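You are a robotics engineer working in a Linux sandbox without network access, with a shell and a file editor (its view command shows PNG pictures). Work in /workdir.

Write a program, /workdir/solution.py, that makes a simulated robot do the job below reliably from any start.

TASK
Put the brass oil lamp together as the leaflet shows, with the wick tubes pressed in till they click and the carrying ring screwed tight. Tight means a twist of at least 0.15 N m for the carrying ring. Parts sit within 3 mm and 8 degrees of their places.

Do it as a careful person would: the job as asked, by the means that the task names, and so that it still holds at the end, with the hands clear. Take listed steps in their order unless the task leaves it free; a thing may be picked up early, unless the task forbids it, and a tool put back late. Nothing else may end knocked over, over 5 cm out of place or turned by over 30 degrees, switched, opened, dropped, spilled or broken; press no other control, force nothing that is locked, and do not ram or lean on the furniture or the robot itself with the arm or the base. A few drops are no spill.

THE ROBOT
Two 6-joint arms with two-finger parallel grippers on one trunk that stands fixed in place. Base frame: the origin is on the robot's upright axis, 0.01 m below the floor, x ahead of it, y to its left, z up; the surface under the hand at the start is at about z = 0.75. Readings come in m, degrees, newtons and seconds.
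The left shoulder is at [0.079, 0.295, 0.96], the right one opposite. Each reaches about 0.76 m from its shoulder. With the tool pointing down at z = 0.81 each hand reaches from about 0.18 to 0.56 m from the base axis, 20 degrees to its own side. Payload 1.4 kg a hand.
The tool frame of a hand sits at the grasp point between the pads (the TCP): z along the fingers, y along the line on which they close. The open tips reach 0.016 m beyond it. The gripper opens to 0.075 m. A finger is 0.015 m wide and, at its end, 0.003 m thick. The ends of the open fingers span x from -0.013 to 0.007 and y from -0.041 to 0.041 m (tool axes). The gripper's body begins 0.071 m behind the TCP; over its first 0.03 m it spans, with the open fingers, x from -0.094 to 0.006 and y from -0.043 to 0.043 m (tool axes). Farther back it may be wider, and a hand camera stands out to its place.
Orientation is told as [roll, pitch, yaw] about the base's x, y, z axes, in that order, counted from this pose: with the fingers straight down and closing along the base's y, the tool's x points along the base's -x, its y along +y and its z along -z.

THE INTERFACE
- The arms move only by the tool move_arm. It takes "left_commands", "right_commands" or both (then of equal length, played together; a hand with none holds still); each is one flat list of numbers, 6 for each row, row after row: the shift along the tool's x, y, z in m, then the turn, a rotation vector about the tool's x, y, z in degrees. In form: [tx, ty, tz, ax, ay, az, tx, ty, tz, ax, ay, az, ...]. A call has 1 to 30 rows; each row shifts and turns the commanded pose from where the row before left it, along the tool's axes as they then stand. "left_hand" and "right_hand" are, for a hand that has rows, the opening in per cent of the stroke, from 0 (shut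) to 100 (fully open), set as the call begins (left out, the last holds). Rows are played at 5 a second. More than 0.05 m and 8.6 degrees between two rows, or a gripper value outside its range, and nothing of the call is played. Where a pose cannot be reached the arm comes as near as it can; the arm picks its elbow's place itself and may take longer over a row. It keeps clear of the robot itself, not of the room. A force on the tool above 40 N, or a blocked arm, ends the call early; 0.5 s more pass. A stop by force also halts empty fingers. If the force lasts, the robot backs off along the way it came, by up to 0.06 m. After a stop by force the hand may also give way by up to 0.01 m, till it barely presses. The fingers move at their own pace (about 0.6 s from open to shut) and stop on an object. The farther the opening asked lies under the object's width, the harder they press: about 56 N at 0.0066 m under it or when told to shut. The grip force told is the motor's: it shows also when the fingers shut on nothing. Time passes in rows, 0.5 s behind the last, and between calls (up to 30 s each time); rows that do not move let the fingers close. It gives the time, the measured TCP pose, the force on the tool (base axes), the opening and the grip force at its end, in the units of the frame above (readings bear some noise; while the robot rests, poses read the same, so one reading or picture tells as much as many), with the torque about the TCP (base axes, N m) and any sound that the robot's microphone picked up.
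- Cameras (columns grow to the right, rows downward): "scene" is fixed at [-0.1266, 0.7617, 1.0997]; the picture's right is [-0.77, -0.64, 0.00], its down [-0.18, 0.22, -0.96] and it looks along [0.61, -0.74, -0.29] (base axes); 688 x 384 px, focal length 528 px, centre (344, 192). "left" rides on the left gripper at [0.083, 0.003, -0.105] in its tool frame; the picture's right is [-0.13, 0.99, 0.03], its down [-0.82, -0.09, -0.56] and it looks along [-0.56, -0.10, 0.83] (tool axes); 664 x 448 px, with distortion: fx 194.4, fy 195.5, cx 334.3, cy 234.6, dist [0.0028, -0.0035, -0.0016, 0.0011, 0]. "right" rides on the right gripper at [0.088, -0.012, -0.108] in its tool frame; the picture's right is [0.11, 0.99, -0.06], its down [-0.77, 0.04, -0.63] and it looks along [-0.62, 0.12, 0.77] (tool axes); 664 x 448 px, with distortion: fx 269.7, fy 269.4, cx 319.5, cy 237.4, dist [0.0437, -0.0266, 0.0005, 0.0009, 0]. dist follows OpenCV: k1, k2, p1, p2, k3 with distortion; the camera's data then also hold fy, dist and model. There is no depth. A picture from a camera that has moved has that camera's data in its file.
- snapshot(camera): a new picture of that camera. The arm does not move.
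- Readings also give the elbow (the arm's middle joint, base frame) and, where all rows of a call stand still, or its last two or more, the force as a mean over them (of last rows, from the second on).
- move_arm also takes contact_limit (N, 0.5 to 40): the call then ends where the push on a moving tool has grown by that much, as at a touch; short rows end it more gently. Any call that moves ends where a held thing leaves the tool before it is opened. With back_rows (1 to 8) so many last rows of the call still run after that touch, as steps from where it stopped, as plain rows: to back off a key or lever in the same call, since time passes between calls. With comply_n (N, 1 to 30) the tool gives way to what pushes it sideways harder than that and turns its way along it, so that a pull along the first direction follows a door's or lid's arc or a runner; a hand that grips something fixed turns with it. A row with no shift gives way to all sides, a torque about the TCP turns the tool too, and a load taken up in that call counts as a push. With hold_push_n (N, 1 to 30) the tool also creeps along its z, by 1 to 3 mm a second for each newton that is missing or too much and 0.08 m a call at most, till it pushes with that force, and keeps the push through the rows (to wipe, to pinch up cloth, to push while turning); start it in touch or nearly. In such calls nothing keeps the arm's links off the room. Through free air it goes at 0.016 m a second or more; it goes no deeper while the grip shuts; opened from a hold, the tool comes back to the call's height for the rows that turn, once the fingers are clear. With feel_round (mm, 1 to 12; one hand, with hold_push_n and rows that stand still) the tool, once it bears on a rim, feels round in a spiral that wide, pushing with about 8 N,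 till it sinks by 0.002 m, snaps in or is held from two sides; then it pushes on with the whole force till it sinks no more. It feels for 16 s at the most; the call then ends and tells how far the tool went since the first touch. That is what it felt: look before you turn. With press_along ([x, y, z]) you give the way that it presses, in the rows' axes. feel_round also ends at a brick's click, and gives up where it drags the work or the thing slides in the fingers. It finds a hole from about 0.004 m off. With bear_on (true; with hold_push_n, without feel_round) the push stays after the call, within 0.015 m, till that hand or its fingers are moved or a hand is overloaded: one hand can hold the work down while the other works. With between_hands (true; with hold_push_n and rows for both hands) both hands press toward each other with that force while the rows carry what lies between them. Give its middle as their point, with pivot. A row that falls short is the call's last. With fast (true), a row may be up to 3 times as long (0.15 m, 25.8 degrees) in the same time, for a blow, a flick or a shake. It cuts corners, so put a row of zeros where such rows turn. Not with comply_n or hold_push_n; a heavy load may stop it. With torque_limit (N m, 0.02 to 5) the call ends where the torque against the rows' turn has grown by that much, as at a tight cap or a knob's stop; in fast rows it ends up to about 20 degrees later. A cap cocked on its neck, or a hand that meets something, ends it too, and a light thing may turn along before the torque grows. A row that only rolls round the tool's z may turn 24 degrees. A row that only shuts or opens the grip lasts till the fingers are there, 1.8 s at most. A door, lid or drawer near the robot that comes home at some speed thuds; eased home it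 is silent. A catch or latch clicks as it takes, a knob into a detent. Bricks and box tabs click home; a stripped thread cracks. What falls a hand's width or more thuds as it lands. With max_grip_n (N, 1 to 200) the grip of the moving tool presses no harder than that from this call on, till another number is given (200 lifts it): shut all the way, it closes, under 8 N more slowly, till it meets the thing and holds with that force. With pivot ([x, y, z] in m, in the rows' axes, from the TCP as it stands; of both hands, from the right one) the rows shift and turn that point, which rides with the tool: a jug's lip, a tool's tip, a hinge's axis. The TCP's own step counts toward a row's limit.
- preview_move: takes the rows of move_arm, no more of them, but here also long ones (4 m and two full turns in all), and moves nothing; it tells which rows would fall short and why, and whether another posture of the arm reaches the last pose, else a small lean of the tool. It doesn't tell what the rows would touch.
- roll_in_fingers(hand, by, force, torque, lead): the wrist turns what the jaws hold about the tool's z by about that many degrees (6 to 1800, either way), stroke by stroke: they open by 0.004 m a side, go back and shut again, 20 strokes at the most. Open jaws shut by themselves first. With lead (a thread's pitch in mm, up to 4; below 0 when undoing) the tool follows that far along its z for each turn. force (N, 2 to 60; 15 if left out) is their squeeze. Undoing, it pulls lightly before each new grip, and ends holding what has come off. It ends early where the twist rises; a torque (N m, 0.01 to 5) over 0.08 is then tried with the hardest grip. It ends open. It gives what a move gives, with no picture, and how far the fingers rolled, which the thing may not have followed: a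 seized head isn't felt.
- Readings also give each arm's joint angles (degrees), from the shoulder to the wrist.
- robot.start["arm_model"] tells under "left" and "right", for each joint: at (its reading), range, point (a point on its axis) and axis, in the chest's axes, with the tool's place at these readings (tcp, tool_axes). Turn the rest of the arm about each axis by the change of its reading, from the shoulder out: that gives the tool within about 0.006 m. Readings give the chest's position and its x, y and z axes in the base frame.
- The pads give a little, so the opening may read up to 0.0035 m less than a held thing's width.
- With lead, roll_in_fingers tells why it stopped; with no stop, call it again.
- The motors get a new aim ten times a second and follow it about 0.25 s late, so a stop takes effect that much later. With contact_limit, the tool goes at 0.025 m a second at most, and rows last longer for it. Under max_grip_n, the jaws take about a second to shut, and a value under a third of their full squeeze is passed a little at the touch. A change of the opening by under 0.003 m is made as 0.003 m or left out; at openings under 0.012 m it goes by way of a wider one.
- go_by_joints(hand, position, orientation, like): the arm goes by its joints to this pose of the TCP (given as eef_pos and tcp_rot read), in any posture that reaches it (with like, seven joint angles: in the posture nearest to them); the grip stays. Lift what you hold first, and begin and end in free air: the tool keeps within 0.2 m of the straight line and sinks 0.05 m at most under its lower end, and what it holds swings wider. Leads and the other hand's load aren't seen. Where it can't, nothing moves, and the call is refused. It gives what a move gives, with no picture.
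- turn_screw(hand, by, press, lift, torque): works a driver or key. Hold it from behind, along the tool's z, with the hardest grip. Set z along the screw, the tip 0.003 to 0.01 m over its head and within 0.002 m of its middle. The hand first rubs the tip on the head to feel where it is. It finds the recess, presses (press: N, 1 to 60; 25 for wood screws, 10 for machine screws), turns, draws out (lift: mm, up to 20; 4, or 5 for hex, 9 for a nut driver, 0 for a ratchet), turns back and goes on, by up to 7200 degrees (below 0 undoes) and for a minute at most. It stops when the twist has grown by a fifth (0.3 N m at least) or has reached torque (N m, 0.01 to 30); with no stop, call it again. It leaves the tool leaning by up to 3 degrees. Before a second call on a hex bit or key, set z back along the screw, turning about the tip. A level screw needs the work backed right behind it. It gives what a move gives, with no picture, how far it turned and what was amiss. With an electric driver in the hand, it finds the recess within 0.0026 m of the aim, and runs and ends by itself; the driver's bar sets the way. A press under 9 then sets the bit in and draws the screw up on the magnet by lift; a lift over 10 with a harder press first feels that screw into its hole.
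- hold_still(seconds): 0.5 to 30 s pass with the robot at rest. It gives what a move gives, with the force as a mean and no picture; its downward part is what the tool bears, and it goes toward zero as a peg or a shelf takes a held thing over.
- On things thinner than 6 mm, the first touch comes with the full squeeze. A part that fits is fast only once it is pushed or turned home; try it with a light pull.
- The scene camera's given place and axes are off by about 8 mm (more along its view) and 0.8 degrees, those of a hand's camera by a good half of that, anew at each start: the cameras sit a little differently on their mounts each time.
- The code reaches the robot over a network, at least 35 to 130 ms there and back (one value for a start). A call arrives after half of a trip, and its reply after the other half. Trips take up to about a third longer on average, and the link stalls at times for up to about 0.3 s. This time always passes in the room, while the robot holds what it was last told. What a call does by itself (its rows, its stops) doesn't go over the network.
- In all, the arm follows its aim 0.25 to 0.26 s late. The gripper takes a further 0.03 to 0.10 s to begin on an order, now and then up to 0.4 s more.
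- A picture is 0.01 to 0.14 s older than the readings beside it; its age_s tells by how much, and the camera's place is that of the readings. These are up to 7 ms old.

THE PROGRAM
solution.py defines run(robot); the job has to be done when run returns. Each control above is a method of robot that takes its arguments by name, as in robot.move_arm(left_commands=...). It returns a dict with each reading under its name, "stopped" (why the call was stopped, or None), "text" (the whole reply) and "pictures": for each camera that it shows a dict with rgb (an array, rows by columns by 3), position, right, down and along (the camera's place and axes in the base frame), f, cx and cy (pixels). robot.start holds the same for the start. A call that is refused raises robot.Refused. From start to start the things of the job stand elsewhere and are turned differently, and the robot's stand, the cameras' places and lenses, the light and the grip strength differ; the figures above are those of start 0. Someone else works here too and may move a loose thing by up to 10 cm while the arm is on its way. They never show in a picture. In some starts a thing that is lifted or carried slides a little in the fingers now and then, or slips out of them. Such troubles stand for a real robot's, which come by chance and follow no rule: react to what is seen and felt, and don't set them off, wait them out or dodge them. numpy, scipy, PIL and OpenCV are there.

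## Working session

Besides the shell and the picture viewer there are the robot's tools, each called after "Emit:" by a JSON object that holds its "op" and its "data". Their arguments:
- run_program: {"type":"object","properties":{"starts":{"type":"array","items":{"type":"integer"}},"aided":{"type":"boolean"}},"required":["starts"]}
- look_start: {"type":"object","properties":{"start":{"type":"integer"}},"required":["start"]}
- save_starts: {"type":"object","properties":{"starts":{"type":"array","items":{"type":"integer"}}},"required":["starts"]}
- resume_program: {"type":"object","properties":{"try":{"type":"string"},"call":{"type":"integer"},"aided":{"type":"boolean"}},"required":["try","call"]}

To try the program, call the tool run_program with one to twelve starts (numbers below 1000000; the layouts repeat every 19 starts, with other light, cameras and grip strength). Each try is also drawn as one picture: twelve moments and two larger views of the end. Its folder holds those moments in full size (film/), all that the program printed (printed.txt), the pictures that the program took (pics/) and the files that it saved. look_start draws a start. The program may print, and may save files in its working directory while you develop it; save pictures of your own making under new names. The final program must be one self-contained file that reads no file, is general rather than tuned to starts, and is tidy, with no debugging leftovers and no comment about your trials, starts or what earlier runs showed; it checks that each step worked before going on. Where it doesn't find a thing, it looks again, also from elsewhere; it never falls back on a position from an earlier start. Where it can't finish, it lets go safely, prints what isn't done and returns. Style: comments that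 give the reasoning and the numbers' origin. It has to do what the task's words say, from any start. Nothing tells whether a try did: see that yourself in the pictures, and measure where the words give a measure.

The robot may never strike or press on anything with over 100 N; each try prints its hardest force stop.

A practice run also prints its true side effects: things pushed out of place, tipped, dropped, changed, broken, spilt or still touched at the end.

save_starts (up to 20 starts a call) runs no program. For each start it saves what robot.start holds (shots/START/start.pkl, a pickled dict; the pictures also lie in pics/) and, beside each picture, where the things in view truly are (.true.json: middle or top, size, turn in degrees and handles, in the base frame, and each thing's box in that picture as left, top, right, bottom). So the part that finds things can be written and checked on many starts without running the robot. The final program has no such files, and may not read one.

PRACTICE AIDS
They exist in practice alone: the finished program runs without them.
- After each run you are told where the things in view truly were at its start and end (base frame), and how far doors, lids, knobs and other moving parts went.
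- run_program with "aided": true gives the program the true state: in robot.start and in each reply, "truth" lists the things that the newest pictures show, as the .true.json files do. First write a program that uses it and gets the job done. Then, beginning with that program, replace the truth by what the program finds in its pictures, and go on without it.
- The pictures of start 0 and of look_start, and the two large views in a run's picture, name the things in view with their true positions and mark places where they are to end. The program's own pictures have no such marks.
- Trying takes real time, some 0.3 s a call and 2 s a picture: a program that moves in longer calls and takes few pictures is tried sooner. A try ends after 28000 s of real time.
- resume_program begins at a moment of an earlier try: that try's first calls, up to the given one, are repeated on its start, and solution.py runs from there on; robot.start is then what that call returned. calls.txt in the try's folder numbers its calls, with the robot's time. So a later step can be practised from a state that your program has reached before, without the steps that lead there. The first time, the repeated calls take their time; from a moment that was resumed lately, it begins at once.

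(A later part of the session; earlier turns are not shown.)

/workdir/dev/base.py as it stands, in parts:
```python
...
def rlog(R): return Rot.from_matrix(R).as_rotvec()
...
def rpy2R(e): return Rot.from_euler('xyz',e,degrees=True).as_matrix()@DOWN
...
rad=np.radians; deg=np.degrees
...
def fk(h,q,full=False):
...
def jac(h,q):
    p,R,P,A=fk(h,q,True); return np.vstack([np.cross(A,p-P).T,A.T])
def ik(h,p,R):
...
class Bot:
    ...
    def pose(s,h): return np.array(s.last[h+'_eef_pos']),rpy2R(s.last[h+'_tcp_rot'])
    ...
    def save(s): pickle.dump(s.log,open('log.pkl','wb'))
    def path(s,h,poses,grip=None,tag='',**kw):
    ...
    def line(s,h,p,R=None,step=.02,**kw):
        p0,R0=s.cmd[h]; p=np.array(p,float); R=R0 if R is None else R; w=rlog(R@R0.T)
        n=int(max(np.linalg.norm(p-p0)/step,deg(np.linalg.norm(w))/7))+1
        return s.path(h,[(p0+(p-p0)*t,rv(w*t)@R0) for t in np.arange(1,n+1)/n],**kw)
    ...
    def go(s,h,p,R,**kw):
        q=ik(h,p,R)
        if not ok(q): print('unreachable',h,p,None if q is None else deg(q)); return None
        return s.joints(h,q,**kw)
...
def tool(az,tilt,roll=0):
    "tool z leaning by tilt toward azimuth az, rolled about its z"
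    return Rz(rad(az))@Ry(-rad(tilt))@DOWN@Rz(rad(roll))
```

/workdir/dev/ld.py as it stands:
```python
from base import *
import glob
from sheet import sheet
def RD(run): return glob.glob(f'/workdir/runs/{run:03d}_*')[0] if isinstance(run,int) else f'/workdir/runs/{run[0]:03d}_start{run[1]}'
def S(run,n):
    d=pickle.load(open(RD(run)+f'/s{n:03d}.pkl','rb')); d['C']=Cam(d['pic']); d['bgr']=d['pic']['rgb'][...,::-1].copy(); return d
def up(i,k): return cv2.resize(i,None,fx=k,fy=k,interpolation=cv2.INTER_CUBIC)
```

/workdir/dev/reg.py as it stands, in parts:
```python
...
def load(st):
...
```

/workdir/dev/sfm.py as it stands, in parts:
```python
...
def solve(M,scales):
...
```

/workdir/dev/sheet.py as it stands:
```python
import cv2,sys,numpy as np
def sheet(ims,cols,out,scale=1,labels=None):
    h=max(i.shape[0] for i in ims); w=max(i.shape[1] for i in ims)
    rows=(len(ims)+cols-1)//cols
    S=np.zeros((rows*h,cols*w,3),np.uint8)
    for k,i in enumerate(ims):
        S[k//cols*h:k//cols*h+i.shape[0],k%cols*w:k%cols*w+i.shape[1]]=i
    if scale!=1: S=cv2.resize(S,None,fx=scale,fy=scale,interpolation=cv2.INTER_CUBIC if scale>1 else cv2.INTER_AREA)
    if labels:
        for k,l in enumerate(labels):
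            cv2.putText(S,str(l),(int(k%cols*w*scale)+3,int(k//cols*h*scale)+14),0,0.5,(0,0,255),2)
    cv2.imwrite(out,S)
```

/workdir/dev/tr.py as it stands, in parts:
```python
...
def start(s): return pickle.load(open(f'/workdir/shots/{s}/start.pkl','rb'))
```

```bash
cd /workdir/dev; python3 -c "
from ld import *
L=pickle.load(open(RD(6)+'/log.pkl','rb')); h='left'
Q=np.array([rad(np.delete(e['r'][h+'_joint angles'],2)) for e in L]); Q2=np.array([ik(h,np.array(e['r'][h+'_eef_pos']),rpy2R(e['r'][h+'_tcp_rot'])) for e in L]); QC=np.array([ik(h,*e['cmd'][h]) for e in L])
print(np.std(Q-Q2,0)*1e3,np.mean(Q-Q2,0)*1e3)
T=[e['tag'] for e in L]; i0=[i for i in range(len(T)) if T[i]=='hold' and T[i-1]!='hold']
im=np.full((900,1500,3),255,np.uint8)
for a,i in enumerate(i0):
  for j in range(6):
    for A,c in((QC,(0,0,255)),(Q,(255,0,0))):
      y=(A[i-1:i+74,j]-QC[i,j])*1e3
      cv2.polylines(im,[np.int32(np.c_[a*750+np.arange(len(y))*10,j*150+85-y*1.7]*16)],False,c,1,cv2.LINE_AA,4)
  for k in (0,1,2,4,16,36,52,60,61,62,63,64,67,68,69,70,71,74): print(T[i-1+k],((QC-Q)[i-1+k]*1e3).round(1),L[i-1+k]['r']['left_ft_force'])
cv2.imwrite('../tmp/a.png',im)
"
```

```text
[0.5935 0.7551 1.0587 0.9072 0.8291 0.7643] [-0.0895 -0.1657  0.2543 -0.2649 -0.0585  0.1734]
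 [  1.3  18.5 -22.6 -25.5  -5.  -22.5] [-2.9, 0.0, -1.3]
hold [  3.1  18.5 -19.1 -13.3  -5.  -12. ] [-3.8, 0.0, 0.5]
hold [  3.1  18.5 -19.1 -13.3  -5.  -12. ] [-3.0, 0.4, -0.6]
hold [  3.1  18.5 -19.1 -13.3  -5.  -12. ] [-2.5, -0.7, -0.8]
4 [ 7.4 24.6 13.2 10.3 15.1  9.8] [-0.2, 0.2, 1.5]
-4 [ -8.  -29.2 -19.7 -13.9 -14.3  -9.1] [0.1, -0.2, -1.4]
4 [ 7.1 24.3  7.7 10.  13.   7.7] [-0.8, 2.0, 0.0]
1 [ 8.2 23.6  7.  12.8 17.6  8.8] [-0.8, 1.0, 0.6]Traceback (most recent call last):
  File "<string>", line 13, in <module>
    for k in (0,1,2,4,16,36,52,60,61,62,63,64,67,68,69,70,71,74): print(T[i-1+k],((QC-Q)[i-1+k]*1e3).round(1),L[i-1+k]['r']['left_ft_force'])
                                                                        ~^^^^^^^
IndexError: list index out of range
```

View /workdir/tmp/a.png

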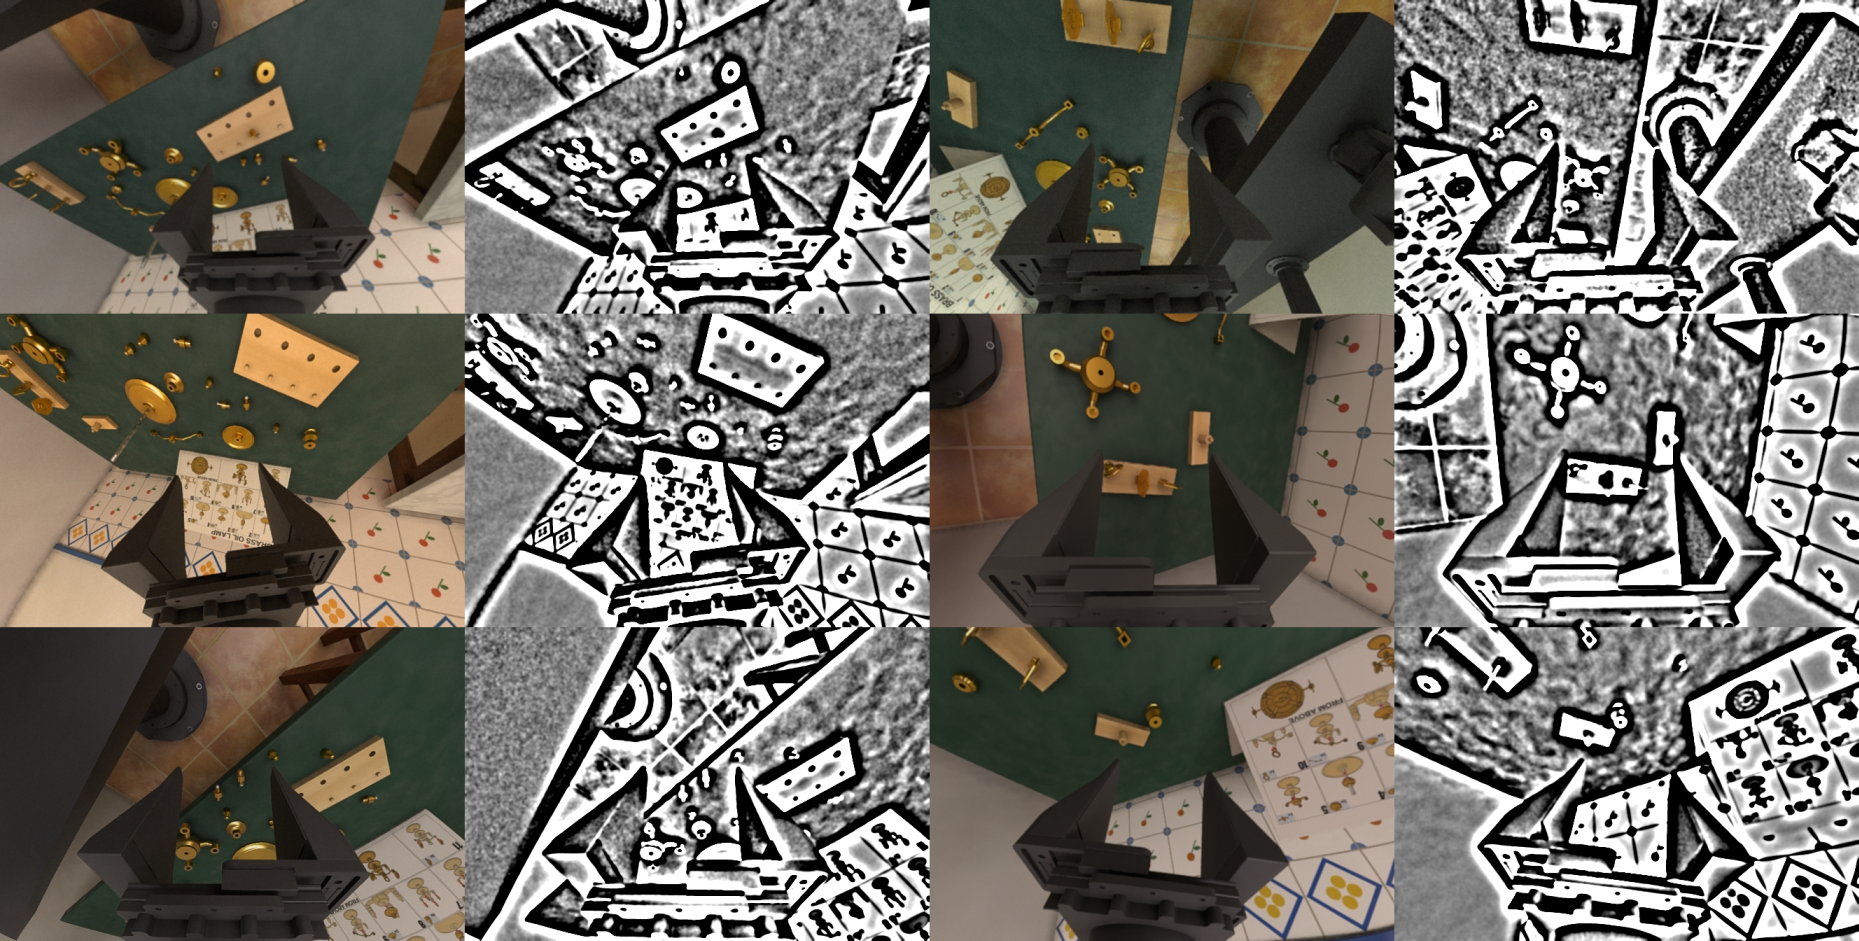

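```bash
cd /workdir/dev; rm -f ../tmp/*.png; python3 -c "
from ld import *
L=pickle.load(open(RD(6)+'/log.pkl','rb')); h='left'
def fuse(r):
    q=rad(np.delete(r[h+'_joint angles'],2)); p,R=fk(h,q); e=np.r_[r[h+'_eef_pos']-p,rlog(rpy2R(r[h+'_tcp_rot'])@R.T)]; J=jac(h,q); W=np.array([1/.1e-3**2]*3+[1/.6e-3**2]*3)
    return q+np.linalg.solve(J.T*W@J+np.eye(6)/.55e-3**2,J.T@(W*e))
Q=np.array([fuse(e['r']) for e in L]); QC=np.array([ik(h,*e['cmd'][h]) for e in L])
for i in range(3,len(L)): print(L[i]['tag'].rjust(3),' '.join('%6.1f'%x for x in (Q[i]-Q[i-1])*1e3),'|',' '.join('%4.0f'%x for x in (QC-Q)[i]*1e3))
"
```

```text
hold    0.0    0.0    0.0    0.0    0.0    0.0 |    3   19  -20  -14   -5  -12
hold    0.0    0.0    0.0    0.0    0.0    0.0 |    3   19  -20  -14   -5  -12
  4    2.9    4.0   -1.0   -1.3    1.0   -2.1 |    4   19  -14   -9   -2   -6
  4    1.4    3.1   -1.3    0.4    0.5   -0.1 |    7   20   -9   -5    1   -2
  4    1.1   -0.1   -0.1    0.1    0.1    0.5 |   10   24   -5   -1    5    1
  4    2.9    0.6    0.6   -0.3    0.2   -0.3 |   11   27   -2    3    9    6
  4    4.3    4.8    0.8   -0.5    1.0    1.3 |   10   26    2    8   12    8
  4    6.8    3.4    0.5   -0.9    1.8    0.7 |    8   27    5   13   14   12
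  4    4.7   11.6    0.3    9.3    5.3    6.6 |    7   19    9    7   13    9
  4    3.8    0.4    6.6   -0.4    1.6    1.0 |    7   23    6   12   15   12
  4    1.7    7.3    0.0    8.5    3.9    2.6 |   10   20   10    7   15   14
  4    7.7    0.3   -0.2    3.3    8.3   10.0 |    6   23   14    8   11    8
  4    2.0    4.3    3.7    0.8    1.7    0.2 |    8   23   15   11   13   11
  4    3.3    2.0    5.8    5.2    2.3    5.9 |    9   25   13   10   15   10
 -4   -0.4    5.4   -0.3    5.0   -0.2   -1.0 |    5   16    9    1   11    6
 -4   -0.2    0.4   -0.5    1.4    0.1   -0.1 |    1   11    5   -4    7    3
 -4   -1.6   -1.5    0.9   -1.1   -0.2   -0.8 |   -1    9    1   -7    3   -1
 -4   -1.7    0.0   -0.1   -0.1   -0.0    0.0 |   -4    5   -3  -11   -1   -5
 -4   -2.6   -0.6   -0.3   -7.2   -1.5   -0.4 |   -5    1   -7   -8   -3   -8
 -4   -4.4   -0.1   -0.1    0.1   -1.1   -0.4 |   -5   -3  -11  -12   -6  -12
 -4   -3.1   -0.3   -0.3   -1.6   -0.4   -6.8 |   -6   -6  -15  -15  -10   -9
 -4   -4.0   -0.8   -4.7   -5.2   -0.9   -1.2 |   -5   -9  -14  -13  -13  -12
 -4   -3.4   -0.3   -9.2   -4.1   -1.3   -5.2 |   -6  -13   -9  -13  -16  -11
 -4   -3.6    0.1   -0.1   -3.6   -3.0   -5.3 |   -6  -17  -13  -14  -17   -9
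 -4   -4.2   -0.3   -1.3   -4.9   -4.1   -0.4 |   -6  -21  -15  -13  -17  -13
 -4   -1.0   -0.4    0.0   -4.9   -2.2   -3.1 |   -9  -25  -19  -12  -18  -14
 -4   -6.5   -0.4   -4.0   -2.2   -8.6   -8.4 |   -7  -28  -19  -14  -14   -9
 -4   -7.3   -0.9   -6.7   -3.4   -4.5   -1.0 |   -3  -31  -16  -14  -13  -12
 -4   -2.0   -3.8   -2.3   -2.2   -4.9   -4.5 |   -5  -32  -18  -16  -12  -12
 -4   -4.9   -4.8   -3.8   -4.5   -4.3   -6.7 |   -4  -31  -18  -16  -12   -9
 -4   -0.4  -10.9   -1.6  -11.1   -1.5   -1.8 |   -8  -24  -21   -8  -15  -11
 -4   -3.9   -1.4   -3.1   -3.0   -1.5   -5.4 |   -8  -26  -22   -9  -17  -10
 -4   -3.2    0.2   -8.5    0.0   -2.5   -5.0 |   -9  -31  -17  -13  -19   -9
 -4   -5.3   -5.7   -1.4   -2.9   -7.8   -4.3 |   -8  -29  -20  -15  -15   -9
  4    0.5   -0.6   -0.2   -2.6    0.8    0.3 |   -4  -24  -16   -8  -12   -5
  4    0.3    0.9   -0.1   -0.0   -0.1    0.2 |   -1  -21  -12   -4   -8   -1
  4    1.4   -0.6    1.3   -1.4    0.1   -0.2 |    2  -17   -9    2   -4    3
  4    2.9    1.1    0.4   -0.1    1.1    1.4 |    3  -14   -5    6   -1    5
  4    1.1    0.2   -0.1    1.6    0.8   -0.3 |    6  -10   -1    8    2   10
  4    3.1   -0.9    0.2    0.7    1.5    5.8 |    7   -5    3   11    5    8
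  4    3.2    1.1    0.5    1.0    0.1   -0.2 |    8   -2    6   14    9   12
  4    5.5    0.7   -0.2    4.2    2.6    8.8 |    6    1   10   14   10    7
  4   -0.2   -0.3    1.1    2.9   -0.6   -0.2 |   10    6   13   15   15   11
  4    6.8    1.0    9.1    5.1    5.4    6.8 |    8    9    8   14   13    9
  4    3.4    0.2    0.5    5.7    4.0    5.2 |    8   12   12   12   13    8
  4    4.0   -0.3   10.0    2.9    2.8    2.8 |    8   17    6   13   15    9
  4    4.5    0.6    2.1    3.1    2.1    1.3 |    8   20    7   14   16   11
  4    5.2    1.7   -0.3   11.0    6.2    8.6 |    6   22   12    7   14    7
  4    3.5    2.0    1.7    2.2    3.5   -0.0 |    7   24   14    9   15   11
  4    3.9    4.1    9.7    2.8    5.7    7.1 |    7   24    8   10   13    8
  1    0.4    0.1    0.5    0.0   -0.0    1.9 |    8   25    9   11   14    7
  1    0.4    8.7    0.6    0.8    0.0   -0.7 |    8   17    9   12   15    8
  1    0.6   -0.2   -0.1    1.3    1.2    0.2 |    9   19   10   11   15    9
  1   -0.2    0.3    1.3   -0.3    0.8   -0.1 |   10   19   10   13   15   10
  1    1.5   -0.1    1.6    0.0   -0.3   -0.0 |    9   20    9   14   16   11
  1    0.2   -0.0    5.2    1.8    0.4    0.0 |   10   21    5   13   17   12
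  1    3.7   -0.1   -0.4    1.8    1.1    3.6 |    7   23    7   12   17   10
  1   -0.1   -0.1    0.1    0.1    0.9    1.7 |    9   24    7   13   17    9
```

```bash
cd /workdir; cat >> dev/base.py <<'E'
def fuse(r,h):
    q=rad(np.delete(r[h+'_joint angles'],2)); p,R=fk(h,q); e=np.r_[r[h+'_eef_pos']-p,rlog(rpy2R(r[h+'_tcp_rot'])@R.T)]; J=jac(h,q); W=np.array([1/.1e-3**2]*3+[1/.7e-3**2]*3)
    return q+np.linalg.solve(J.T*W@J+np.eye(6)/.55e-3**2,J.T@(W*e))
E
cat > solution.py <<'E'
import sys; sys.path.insert(0,'/workdir/dev')
from base import *
def run(robot):
    b=Bot(robot); h='left'; db=np.array([9,27,-16,-14,-17,12])*1e-3; f=open('out.txt','w')
    try:
        for p,R in (([.45,.35,.88],tool(5,10)),([.58,.5,.95],tool(20,45))):
            b.go(h,p,R); q=ik(h,np.array(p),R)
            for k0,k1,n in ((.9,.9,12),(1.1,1.1,12),(1.3,1.3,12),(1.5,1.5,12),(1.7,.9,12),(1.7,.9,28)):
              for s in (6,6,-6,-2,-2,-2):
                q=q+s*1e-3; b.path(h,[fk(h,q+db*k*(-1)**i) for i,k in enumerate(np.linspace(k0,k1,n))]+[fk(h,q)],tag=str(s))
                print(k0,k1,n,'%2d'%s,' '.join('%5.1f'%x for x in (q-fuse(b.last,h))*1e3),((b.cmd[h][0]-b.pose(h)[0])*1e3).round(1),b.last['time_s'],file=f)
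    finally: b.save()
E
```

```text
(no output)
```

Emit:
{"op": "run_program", "data": {"starts": [0], "aided": true}}

```text
start 0: the program ran to its end; ended at 270 s after 74 calls; force stops 0; side effects: none; picture: runs/007_start0/film.png
truly, at the start (base frame, m): lamp foot middle [0.554, 0.048, 0.853], turned -158.0 degrees; brass baluster middle [0.279, 0.345, 0.772], turned 50.0 degrees; drip dish middle [0.586, 0.191, 0.76], turned -63.0 degrees; ribbed ball middle [0.494, -0.131, 0.761], turned 19.0 degrees; four-spout oil font middle [0.391, -0.046, 0.768], turned 2.0 degrees; font lid middle [0.416, 0.102, 0.761], turned 131.0 degrees; snuffer cap middle [0.382, 0.313, 0.779], turned 157.0 degrees; snuffer cap middle [0.458, 0.282, 0.763], turned 122.0 degrees; snuffer cap middle [0.468, 0.142, 0.763], turned -43.0 degrees; snuffer cap middle [0.264, 0.268, 0.763], turned -4.0 degrees; shade arm middle [0.587, -0.116, 0.771], turned -131.0 degrees; brass shield middle [0.442, -0.346, 0.793], turned -165.0 degrees; brass shield middle [0.5, -0.336, 0.793], turned -171.0 degrees; wick tube middle [0.459, 0.32, 0.758], turned 0.0 degrees; wick tube middle [0.537, 0.332, 0.758], turned 144.0 degrees; wick tube middle [0.446, 0.465, 0.758], turned 26.0 degrees
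truly, at the end (base frame, m): lamp foot middle [0.554, 0.048, 0.853], turned -158.0 degrees; brass baluster middle [0.279, 0.345, 0.772], turned 50.0 degrees; drip dish middle [0.586, 0.191, 0.76], turned -63.0 degrees; ribbed ball middle [0.494, -0.131, 0.761], turned 19.0 degrees; four-spout oil font middle [0.391, -0.046, 0.768], turned 2.0 degrees; font lid middle [0.416, 0.102, 0.761], turned 131.0 degrees; snuffer cap middle [0.382, 0.313, 0.779], turned 157.0 degrees; snuffer cap middle [0.458, 0.282, 0.763], turned 122.0 degrees; snuffer cap middle [0.468, 0.142, 0.763], turned -43.0 degrees; snuffer cap middle [0.264, 0.268, 0.763], turned -4.0 degrees; shade arm middle [0.587, -0.116, 0.771], turned -131.0 degrees; brass shield middle [0.442, -0.346, 0.793], turned -165.0 degrees; brass shield middle [0.5, -0.336, 0.793], turned -171.0 degrees; wick tube middle [0.459, 0.32, 0.758], turned 0.0 degrees; wick tube middle [0.537, 0.332, 0.758], turned 144.0 degrees; wick tube middle [0.446, 0.465, 0.758], turned 26.0 degrees
```

```bash
cd /workdir; cat runs/007*/out.txt
```

```text
0.9 0.9 12  6   3.7  11.1  -5.7  -4.1  -0.5  -5.5 [ 2.  -1.1 -2.8] 4.9
0.9 0.9 12  6   0.9  11.4  -1.9   2.2   4.9  -0.3 [-0.9  0.4 -3.7] 8.1
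0.9 0.9 12 -6  -1.9   5.2  -7.5  -3.5  -1.1  -5.7 [ 2.6  1.1 -0.1] 11.2
0.9 0.9 12 -2  -5.6   3.6  -9.8  -2.4  -3.0  -5.9 [3.1 2.3 1. ] 14.4
0.9 0.9 12 -2  -3.6   1.7 -11.7  -0.5  -4.3  -6.7 [3.5 1.4 2.2] 17.6
0.9 0.9 12 -2  -4.9   0.0 -13.8  -1.5  -5.4  -8.4 [4.5 1.9 3.2] 20.7
1.1 1.1 12  6  -0.7   5.3  -8.0  -0.3  -1.3  -4.1 [ 2.1  0.4 -0. ] 23.9
1.1 1.1 12  6   1.4  11.0  -1.6   4.3   3.7   1.7 [-1.5 -0.2 -3.6] 27.0
1.1 1.1 12 -6  -2.8   5.7  -8.0  -0.6  -1.2  -4.3 [ 2.1  1.3 -0.2] 30.2
1.1 1.1 12 -2  -6.0   3.6  -9.5  -0.6  -4.0  -6.1 [2.5 2.3 0.9] 33.4
1.1 1.1 12 -2  -5.0   2.2 -14.8   1.0  -5.2  -8.2 [4.  1.9 2.7] 36.5
1.1 1.1 12 -2  -6.1  -0.4 -17.3   5.7  -6.1  -8.9 [3.8 2.3 4.3] 39.7
1.3 1.3 12  6  -3.4   5.2 -11.2   5.1  -1.0  -3.9 [1.6 1.5 0.8] 42.9
1.3 1.3 12  6  -4.2   6.4 -10.7   7.2   3.5  -1.2 [0.9 2.3 0.2] 46.0
1.3 1.3 12 -6  -6.9   0.9 -16.2   3.3  -0.7  -7.3 [3.9 3.3 3.5] 49.1
1.3 1.3 12 -2  -7.7  -0.5 -19.1   7.7  -2.9  -9.5 [3.8 3.3 4.8] 52.3
1.3 1.3 12 -2  -6.5  -2.7 -20.8  11.7  -4.7  -9.9 [3.6 2.6 6.1] 55.5
1.3 1.3 12 -2  -9.8  -4.2 -21.0   9.4  -6.5 -13.5 [4.2 3.9 6.6] 58.6
1.5 1.5 12  6  -6.2   1.2 -16.9   4.8  -2.6  -7.7 [3.7 2.7 3.6] 61.8
1.5 1.5 12  6  -3.1   4.7 -29.8  10.7   1.8  -2.2 [6.3 2.4 5.2] 64.9
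1.5 1.5 12 -6  -6.6  -1.4 -27.3  13.4  -2.5  -7.9 [5.2 3.1 7. ] 68.1
1.5 1.5 12 -2  -5.1  -2.0 -25.6  11.8  -4.4  -8.1 [5.1 2.2 6.9] 71.3
1.5 1.5 12 -2  -6.7  -4.0 -20.4  11.5  -4.6 -10.0 [3.6 2.7 6.4] 74.4
1.5 1.5 12 -2  -9.1  -4.7 -19.5   6.1  -3.7 -11.5 [4.6 4.  6.5] 77.6
1.7 0.9 12  6  -3.9   1.0 -14.1  15.5   1.4  -5.9 [0.3 2.1 3. ] 80.7
1.7 0.9 12  6  -6.2   5.9 -18.9  16.5   5.3  -3.8 [1.  3.6 2.4] 83.9
1.7 0.9 12 -6 -10.0  -0.3 -23.1  10.7  -0.9  -9.6 [4.1 4.6 5.7] 87.1
1.7 0.9 12 -2  -8.6  -2.1 -25.0  13.8  -1.1 -10.9 [4.1 4.1 6.8] 90.2
1.7 0.9 12 -2  -9.5  -4.7 -24.5  14.8  -2.7 -11.5 [4.  4.3 7.7] 93.4
1.7 0.9 12 -2 -10.3  -6.0 -20.9  12.9  -3.9 -13.7 [3.4 4.4 7.3] 96.5
1.7 0.9 28  6  -7.8  -1.0 -17.5  15.7   0.9  -7.6 [1.3 3.6 4.6] 102.9
1.7 0.9 28  6  -5.0   4.2 -17.5  18.0   3.3  -3.9 [0.5 2.7 2.7] 109.2
1.7 0.9 28 -6  -9.5  -1.9 -22.0  15.1  -0.9 -10.0 [2.9 4.3 6. ] 115.6
1.7 0.9 28 -2  -8.1  -4.0 -17.2  11.8  -3.3  -7.9 [2.5 3.2 5.7] 122.0
1.7 0.9 28 -2  -5.9  -4.7 -21.2  11.2  -3.2  -8.7 [4.  2.7 6.9] 128.3
1.7 0.9 28 -2  -8.9  -2.7 -26.0  13.2  -5.3 -10.3 [4.7 3.6 7.3] 134.7
0.9 0.9 12  6  -3.0  22.9 -33.5   9.3  -5.6   4.3 [ 5.1  2.5 -0.5] 139.6
0.9 0.9 12  6  -1.1  25.2 -28.8  15.6  -1.3   5.0 [ 2.8  1.3 -4.4] 142.8
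0.9 0.9 12 -6  -5.3  20.1 -34.7   9.2  -5.8  -0.5 [4.9 4.  1.4] 145.9
0.9 0.9 12 -2  -6.6  18.0 -30.8   8.0  -7.8  -2.3 [4.1 4.1 1.2] 149.1
0.9 0.9 12 -2  -7.7  16.1 -33.2   7.5  -9.7  -4.6 [4.6 4.9 3.3] 152.4
0.9 0.9 12 -2  -9.2  14.0 -33.7   5.0 -11.7  -6.4 [5.  5.6 4.9] 155.8
1.1 1.1 12  6  -5.4  20.2 -29.4  11.3  -5.7  -0.6 [ 3.3  3.5 -1. ] 158.9
1.1 1.1 12  6  -3.6  25.8 -29.9  17.8  -1.7   0.1 [ 2.1  2.6 -4.6] 162.1
1.1 1.1 12 -6  -8.2  20.0 -35.7  11.8  -5.6  -5.4 [3.9 5.5 1.5] 165.2
1.1 1.1 12 -2  -8.0  17.9 -37.0   8.9  -7.6  -7.3 [5.1 5.5 3.5] 168.4
1.1 1.1 12 -2  -9.5  15.3 -22.5   7.5  -9.6  -9.8 [ 1.9  5.2 -0.5] 171.6
1.1 1.1 12 -2 -10.8  13.1 -25.5   8.8 -11.5 -10.5 [2.1 5.7 1.8] 174.8
1.3 1.3 12  6  -6.2  18.5 -22.3  14.9  -5.8  -3.8 [ 0.9  3.1 -3.3] 177.9
1.3 1.3 12  6  -3.6  19.4 -17.4  14.5  -1.4   0.7 [ 0.1  1.8 -5.6] 181.1
1.3 1.3 12 -6  -8.4  11.7 -23.6   7.9  -7.4  -5.5 [2.2 4.7 1.7] 184.2
1.3 1.3 12 -2  -8.6   7.3 -20.8   6.1  -7.8  -6.0 [2.  4.7 3.3] 187.4
1.3 1.3 12 -2  -7.5   5.9 -22.7   3.8  -8.1  -5.6 [3.1 4.5 5.1] 190.5
1.3 1.3 12 -2 -11.1   4.0 -24.7   4.0  -9.8  -8.0 [2.9 6.3 6.9] 193.7
1.5 1.5 12  6  -3.9   9.7 -19.2  11.2  -3.3  -2.2 [1.4 2.4 0.7] 196.8
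1.5 1.5 12  6  -3.0  15.3 -28.6  17.6  -2.8   0.8 [2.3 2.1 0.5] 200.0
1.5 1.5 12 -6  -6.9   9.7 -31.1  11.4  -7.5  -4.1 [3.6 4.3 5.2] 203.1
1.5 1.5 12 -2 -10.3   8.0 -29.6   9.2  -7.8  -5.9 [3.1 6.1 5.8] 206.3
1.5 1.5 12 -2  -7.3   6.5 -25.4   6.0  -8.4  -6.0 [3.3 4.4 5.5] 209.4
1.5 1.5 12 -2  -9.3   4.3 -27.6   4.1  -6.4  -8.0 [3.6 6.1 7.8] 212.6
1.7 0.9 12  6  -7.3  10.0 -21.4   8.5  -2.0  -3.7 [1.5 4.7 1.7] 215.8
1.7 0.9 12  6  -6.9  15.9 -24.1  14.6  -1.0  -1.3 [ 0.9  4.2 -1.2] 218.9
1.7 0.9 12 -6  -8.9   9.8 -25.8   7.8  -4.3  -7.3 [2.5 5.8 3.6] 222.1
1.7 0.9 12 -2  -9.8   7.1 -20.8   6.3  -6.2  -7.8 [1.6 5.6 3.4] 225.2
1.7 0.9 12 -2 -11.2   5.7 -19.9   3.7  -6.1  -9.7 [1.7 6.7 4.2] 228.4
1.7 0.9 12 -2 -12.7   3.9 -21.6   3.4  -8.3 -10.0 [1.9 7.3 5.8] 231.7
1.7 0.9 28  6  -8.0   8.9 -17.2   7.8  -3.8  -4.3 [0.7 4.5 0.8] 238.1
1.7 0.9 28  6  -9.6  15.0 -20.1  12.4  -2.8  -2.7 [ 0.1  5.3 -1.9] 244.5
1.7 0.9 28 -6 -10.2   7.5 -22.5   5.9  -7.0  -7.6 [2.  5.9 3.8] 250.9
1.7 0.9 28 -2 -11.1   5.5 -20.4   4.6  -8.8  -7.8 [1.7 6.  4.3] 257.3
1.7 0.9 28 -2 -10.7   3.2 -16.5   1.9  -9.8  -8.0 [1.6 5.6 4.5] 263.6
1.7 0.9 28 -2 -11.0   1.2 -16.4   2.2  -8.5  -9.6 [1.3 6.  5.5] 270.0
```

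```bash
cd /workdir; cat > solution.py <<'E'
import sys; sys.path.insert(0,'/workdir/dev')
from base import *
def run(robot):
    b=Bot(robot); h='left'; db=np.array([9,27,18,14,17,12])*1e-3; out=[]; rng=np.random.default_rng(0)
    k=int(robot.start['left_eef_pos'][0]>.3)
    try:
        p,R=(([.45,.35,.88],tool(5,10)),([.58,.5,.95],tool(20,45)))[k]
        b.go(h,p,R); b.path(h,[b.cmd[h]]*2)
        for j in range(6):
            for a in np.linspace(.9,2.4 if j!=1 else 1.9,11):
                for s in (1,1,-1,-1):
                    q=fuse(b.last,h); d=np.zeros(6); d[j]=s*a*db[j]
                    b.path(h,[fk(h,q),fk(h,q+d),fk(h,q)]); out.append((j,d,fuse(b.last,h)-q,q))
        for i in range(100):
            q=fuse(b.last,h); d=rng.uniform(1,1.8,6)*db*rng.choice([-1,1],6)
            b.path(h,[fk(h,q),fk(h,q+d),fk(h,q)]); out.append((6,d,fuse(b.last,h)-q,q))
    finally: b.save(); pickle.dump(out,open('out.pkl','wb'))
E
```

```text
(no output)
```

Emit:
{"op": "run_program", "data": {"starts": [0,2], "aided": true}}

```text
start 0: the program ran to its end; ended at 426 s after 366 calls; force stops 0; side effects: none; picture: runs/008_start0/film.png
truly, at the start (base frame, m): lamp foot middle [0.554, 0.048, 0.853], turned -158.0 degrees; brass baluster middle [0.279, 0.345, 0.772], turned 50.0 degrees; drip dish middle [0.586, 0.191, 0.76], turned -63.0 degrees; ribbed ball middle [0.494, -0.131, 0.761], turned 19.0 degrees; four-spout oil font middle [0.391, -0.046, 0.768], turned 2.0 degrees; font lid middle [0.416, 0.102, 0.761], turned 131.0 degrees; snuffer cap middle [0.382, 0.313, 0.779], turned 157.0 degrees; snuffer cap middle [0.458, 0.282, 0.763], turned 122.0 degrees; snuffer cap middle [0.468, 0.142, 0.763], turned -43.0 degrees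; snuffer cap middle [0.264, 0.268, 0.763], turned -4.0 degrees; shade arm middle [0.587, -0.116, 0.771], turned -131.0 degrees; brass shield middle [0.442, -0.346, 0.793], turned -165.0 degrees; brass shield middle [0.5, -0.336, 0.793], turned -171.0 degrees; wick tube middle [0.459, 0.32, 0.758], turned 0.0 degrees; wick tube middle [0.537, 0.332, 0.758], turned 144.0 degrees; wick tube middle [0.446, 0.465, 0.758], turned 26.0 degrees
truly, at the end (base frame, m): lamp foot middle [0.554, 0.048, 0.853], turned -158.0 degrees; brass baluster middle [0.279, 0.345, 0.772], turned 50.0 degrees; drip dish middle [0.586, 0.191, 0.76], turned -63.0 degrees; ribbed ball middle [0.494, -0.131, 0.761], turned 19.0 degrees; four-spout oil font middle [0.391, -0.046, 0.768], turned 2.0 degrees; font lid middle [0.416, 0.102, 0.761], turned 131.0 degrees; snuffer cap middle [0.382, 0.313, 0.779], turned 157.0 degrees; snuffer cap middle [0.458, 0.282, 0.763], turned 122.0 degrees; snuffer cap middle [0.468, 0.142, 0.763], turned -43.0 degrees; snuffer cap middle [0.264, 0.268, 0.763], turned -4.0 degrees; shade arm middle [0.587, -0.116, 0.771], turned -131.0 degrees; brass shield middle [0.442, -0.346, 0.793], turned -165.0 degrees; brass shield middle [0.5, -0.336, 0.793], turned -171.0 degrees; wick tube middle [0.459, 0.32, 0.758], turned 0.0 degrees; wick tube middle [0.537, 0.332, 0.758], turned 144.0 degrees; wick tube middle [0.446, 0.465, 0.758], turned 26.0 degrees

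start 2: the program ran to its end; ended at 450 s after 366 calls; force stops 0; side effects: none; picture: runs/008_start2/film.png
truly, at the start (base frame, m): lamp foot middle [0.612, 0.007, 0.829], turned -92.0 degrees; brass baluster middle [0.664, 0.429, 0.753], turned -7.0 degrees; drip dish middle [0.698, 0.244, 0.74], turned -26.0 degrees; ribbed ball middle [0.394, 0.339, 0.741], turned 165.0 degrees; four-spout oil font middle [0.483, -0.184, 0.749], turned 36.0 degrees; font lid middle [0.553, 0.103, 0.741], turned 72.0 degrees; snuffer cap middle [0.473, 0.085, 0.744], turned -15.0 degrees; snuffer cap middle [0.488, 0.043, 0.744], turned -164.0 degrees; snuffer cap middle [0.544, 0.194, 0.744], turned 123.0 degrees; snuffer cap middle [0.65, 0.346, 0.744], turned -86.0 degrees; shade arm middle [0.713, 0.031, 0.751], turned -84.0 degrees; brass shield middle [0.559, -0.351, 0.772], turned 175.0 degrees; brass shield middle [0.616, -0.356, 0.772], turned -100.0 degrees; wick tube middle [0.594, 0.216, 0.739], turned -99.0 degrees; wick tube middle [0.586, 0.272, 0.739], turned 179.0 degrees; wick tube middle [0.478, 0.16, 0.739], turned -99.0 degrees
truly, at the end (base frame, m): lamp foot middle [0.612, 0.007, 0.829], turned -92.0 degrees; brass baluster middle [0.664, 0.429, 0.753], turned -7.0 degrees; drip dish middle [0.698, 0.244, 0.74], turned -26.0 degrees; ribbed ball middle [0.394, 0.339, 0.741], turned 165.0 degrees; four-spout oil font middle [0.483, -0.184, 0.749], turned 36.0 degrees; font lid middle [0.553, 0.103, 0.741], turned 72.0 degrees; snuffer cap middle [0.473, 0.085, 0.744], turned -15.0 degrees; snuffer cap middle [0.488, 0.043, 0.744], turned -164.0 degrees; snuffer cap middle [0.544, 0.194, 0.744], turned 123.0 degrees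; snuffer cap middle [0.65, 0.346, 0.744], turned -86.0 degrees; shade arm middle [0.713, 0.031, 0.751], turned -84.0 degrees; brass shield middle [0.559, -0.351, 0.772], turned 175.0 degrees; brass shield middle [0.616, -0.356, 0.772], turned -100.0 degrees; wick tube middle [0.594, 0.216, 0.739], turned -99.0 degrees; wick tube middle [0.586, 0.272, 0.739], turned 179.0 degrees; wick tube middle [0.478, 0.16, 0.739], turned -99.0 degrees
```

```bash
cd /workdir/dev; python3 -c "
from ld import *
im=np.full((700,1800,3),255,np.uint8)
for a,st in enumerate((2,0)):
  O=pickle.load(open(RD((8,st))+'/out.pkl','rb')); print(len(O))
  for j in range(6):
    cx,cy=j*300+150,a*350+175
    for g in range(-60,61,10): cv2.line(im,(cx+int(g*2.4),cy-165),(cx+int(g*2.4),cy+165),(220,220,220) if g else (0,0,0))
    for g in range(-15,16,5): cv2.line(im,(cx-145,cy-g*10),(cx+145,cy-g*10),(220,220,220) if g else (0,0,0))
    for k,d,m,q in O:
      if k in(j,6): cv2.circle(im,(int(cx+d[j]*2400),int(cy-np.clip(m[j]*1e4,-170,170))),2,(255,0,0) if k==j else (0,0,255),-1)
cv2.imwrite('../tmp/a.png',im)"
```

```text
364
364
```

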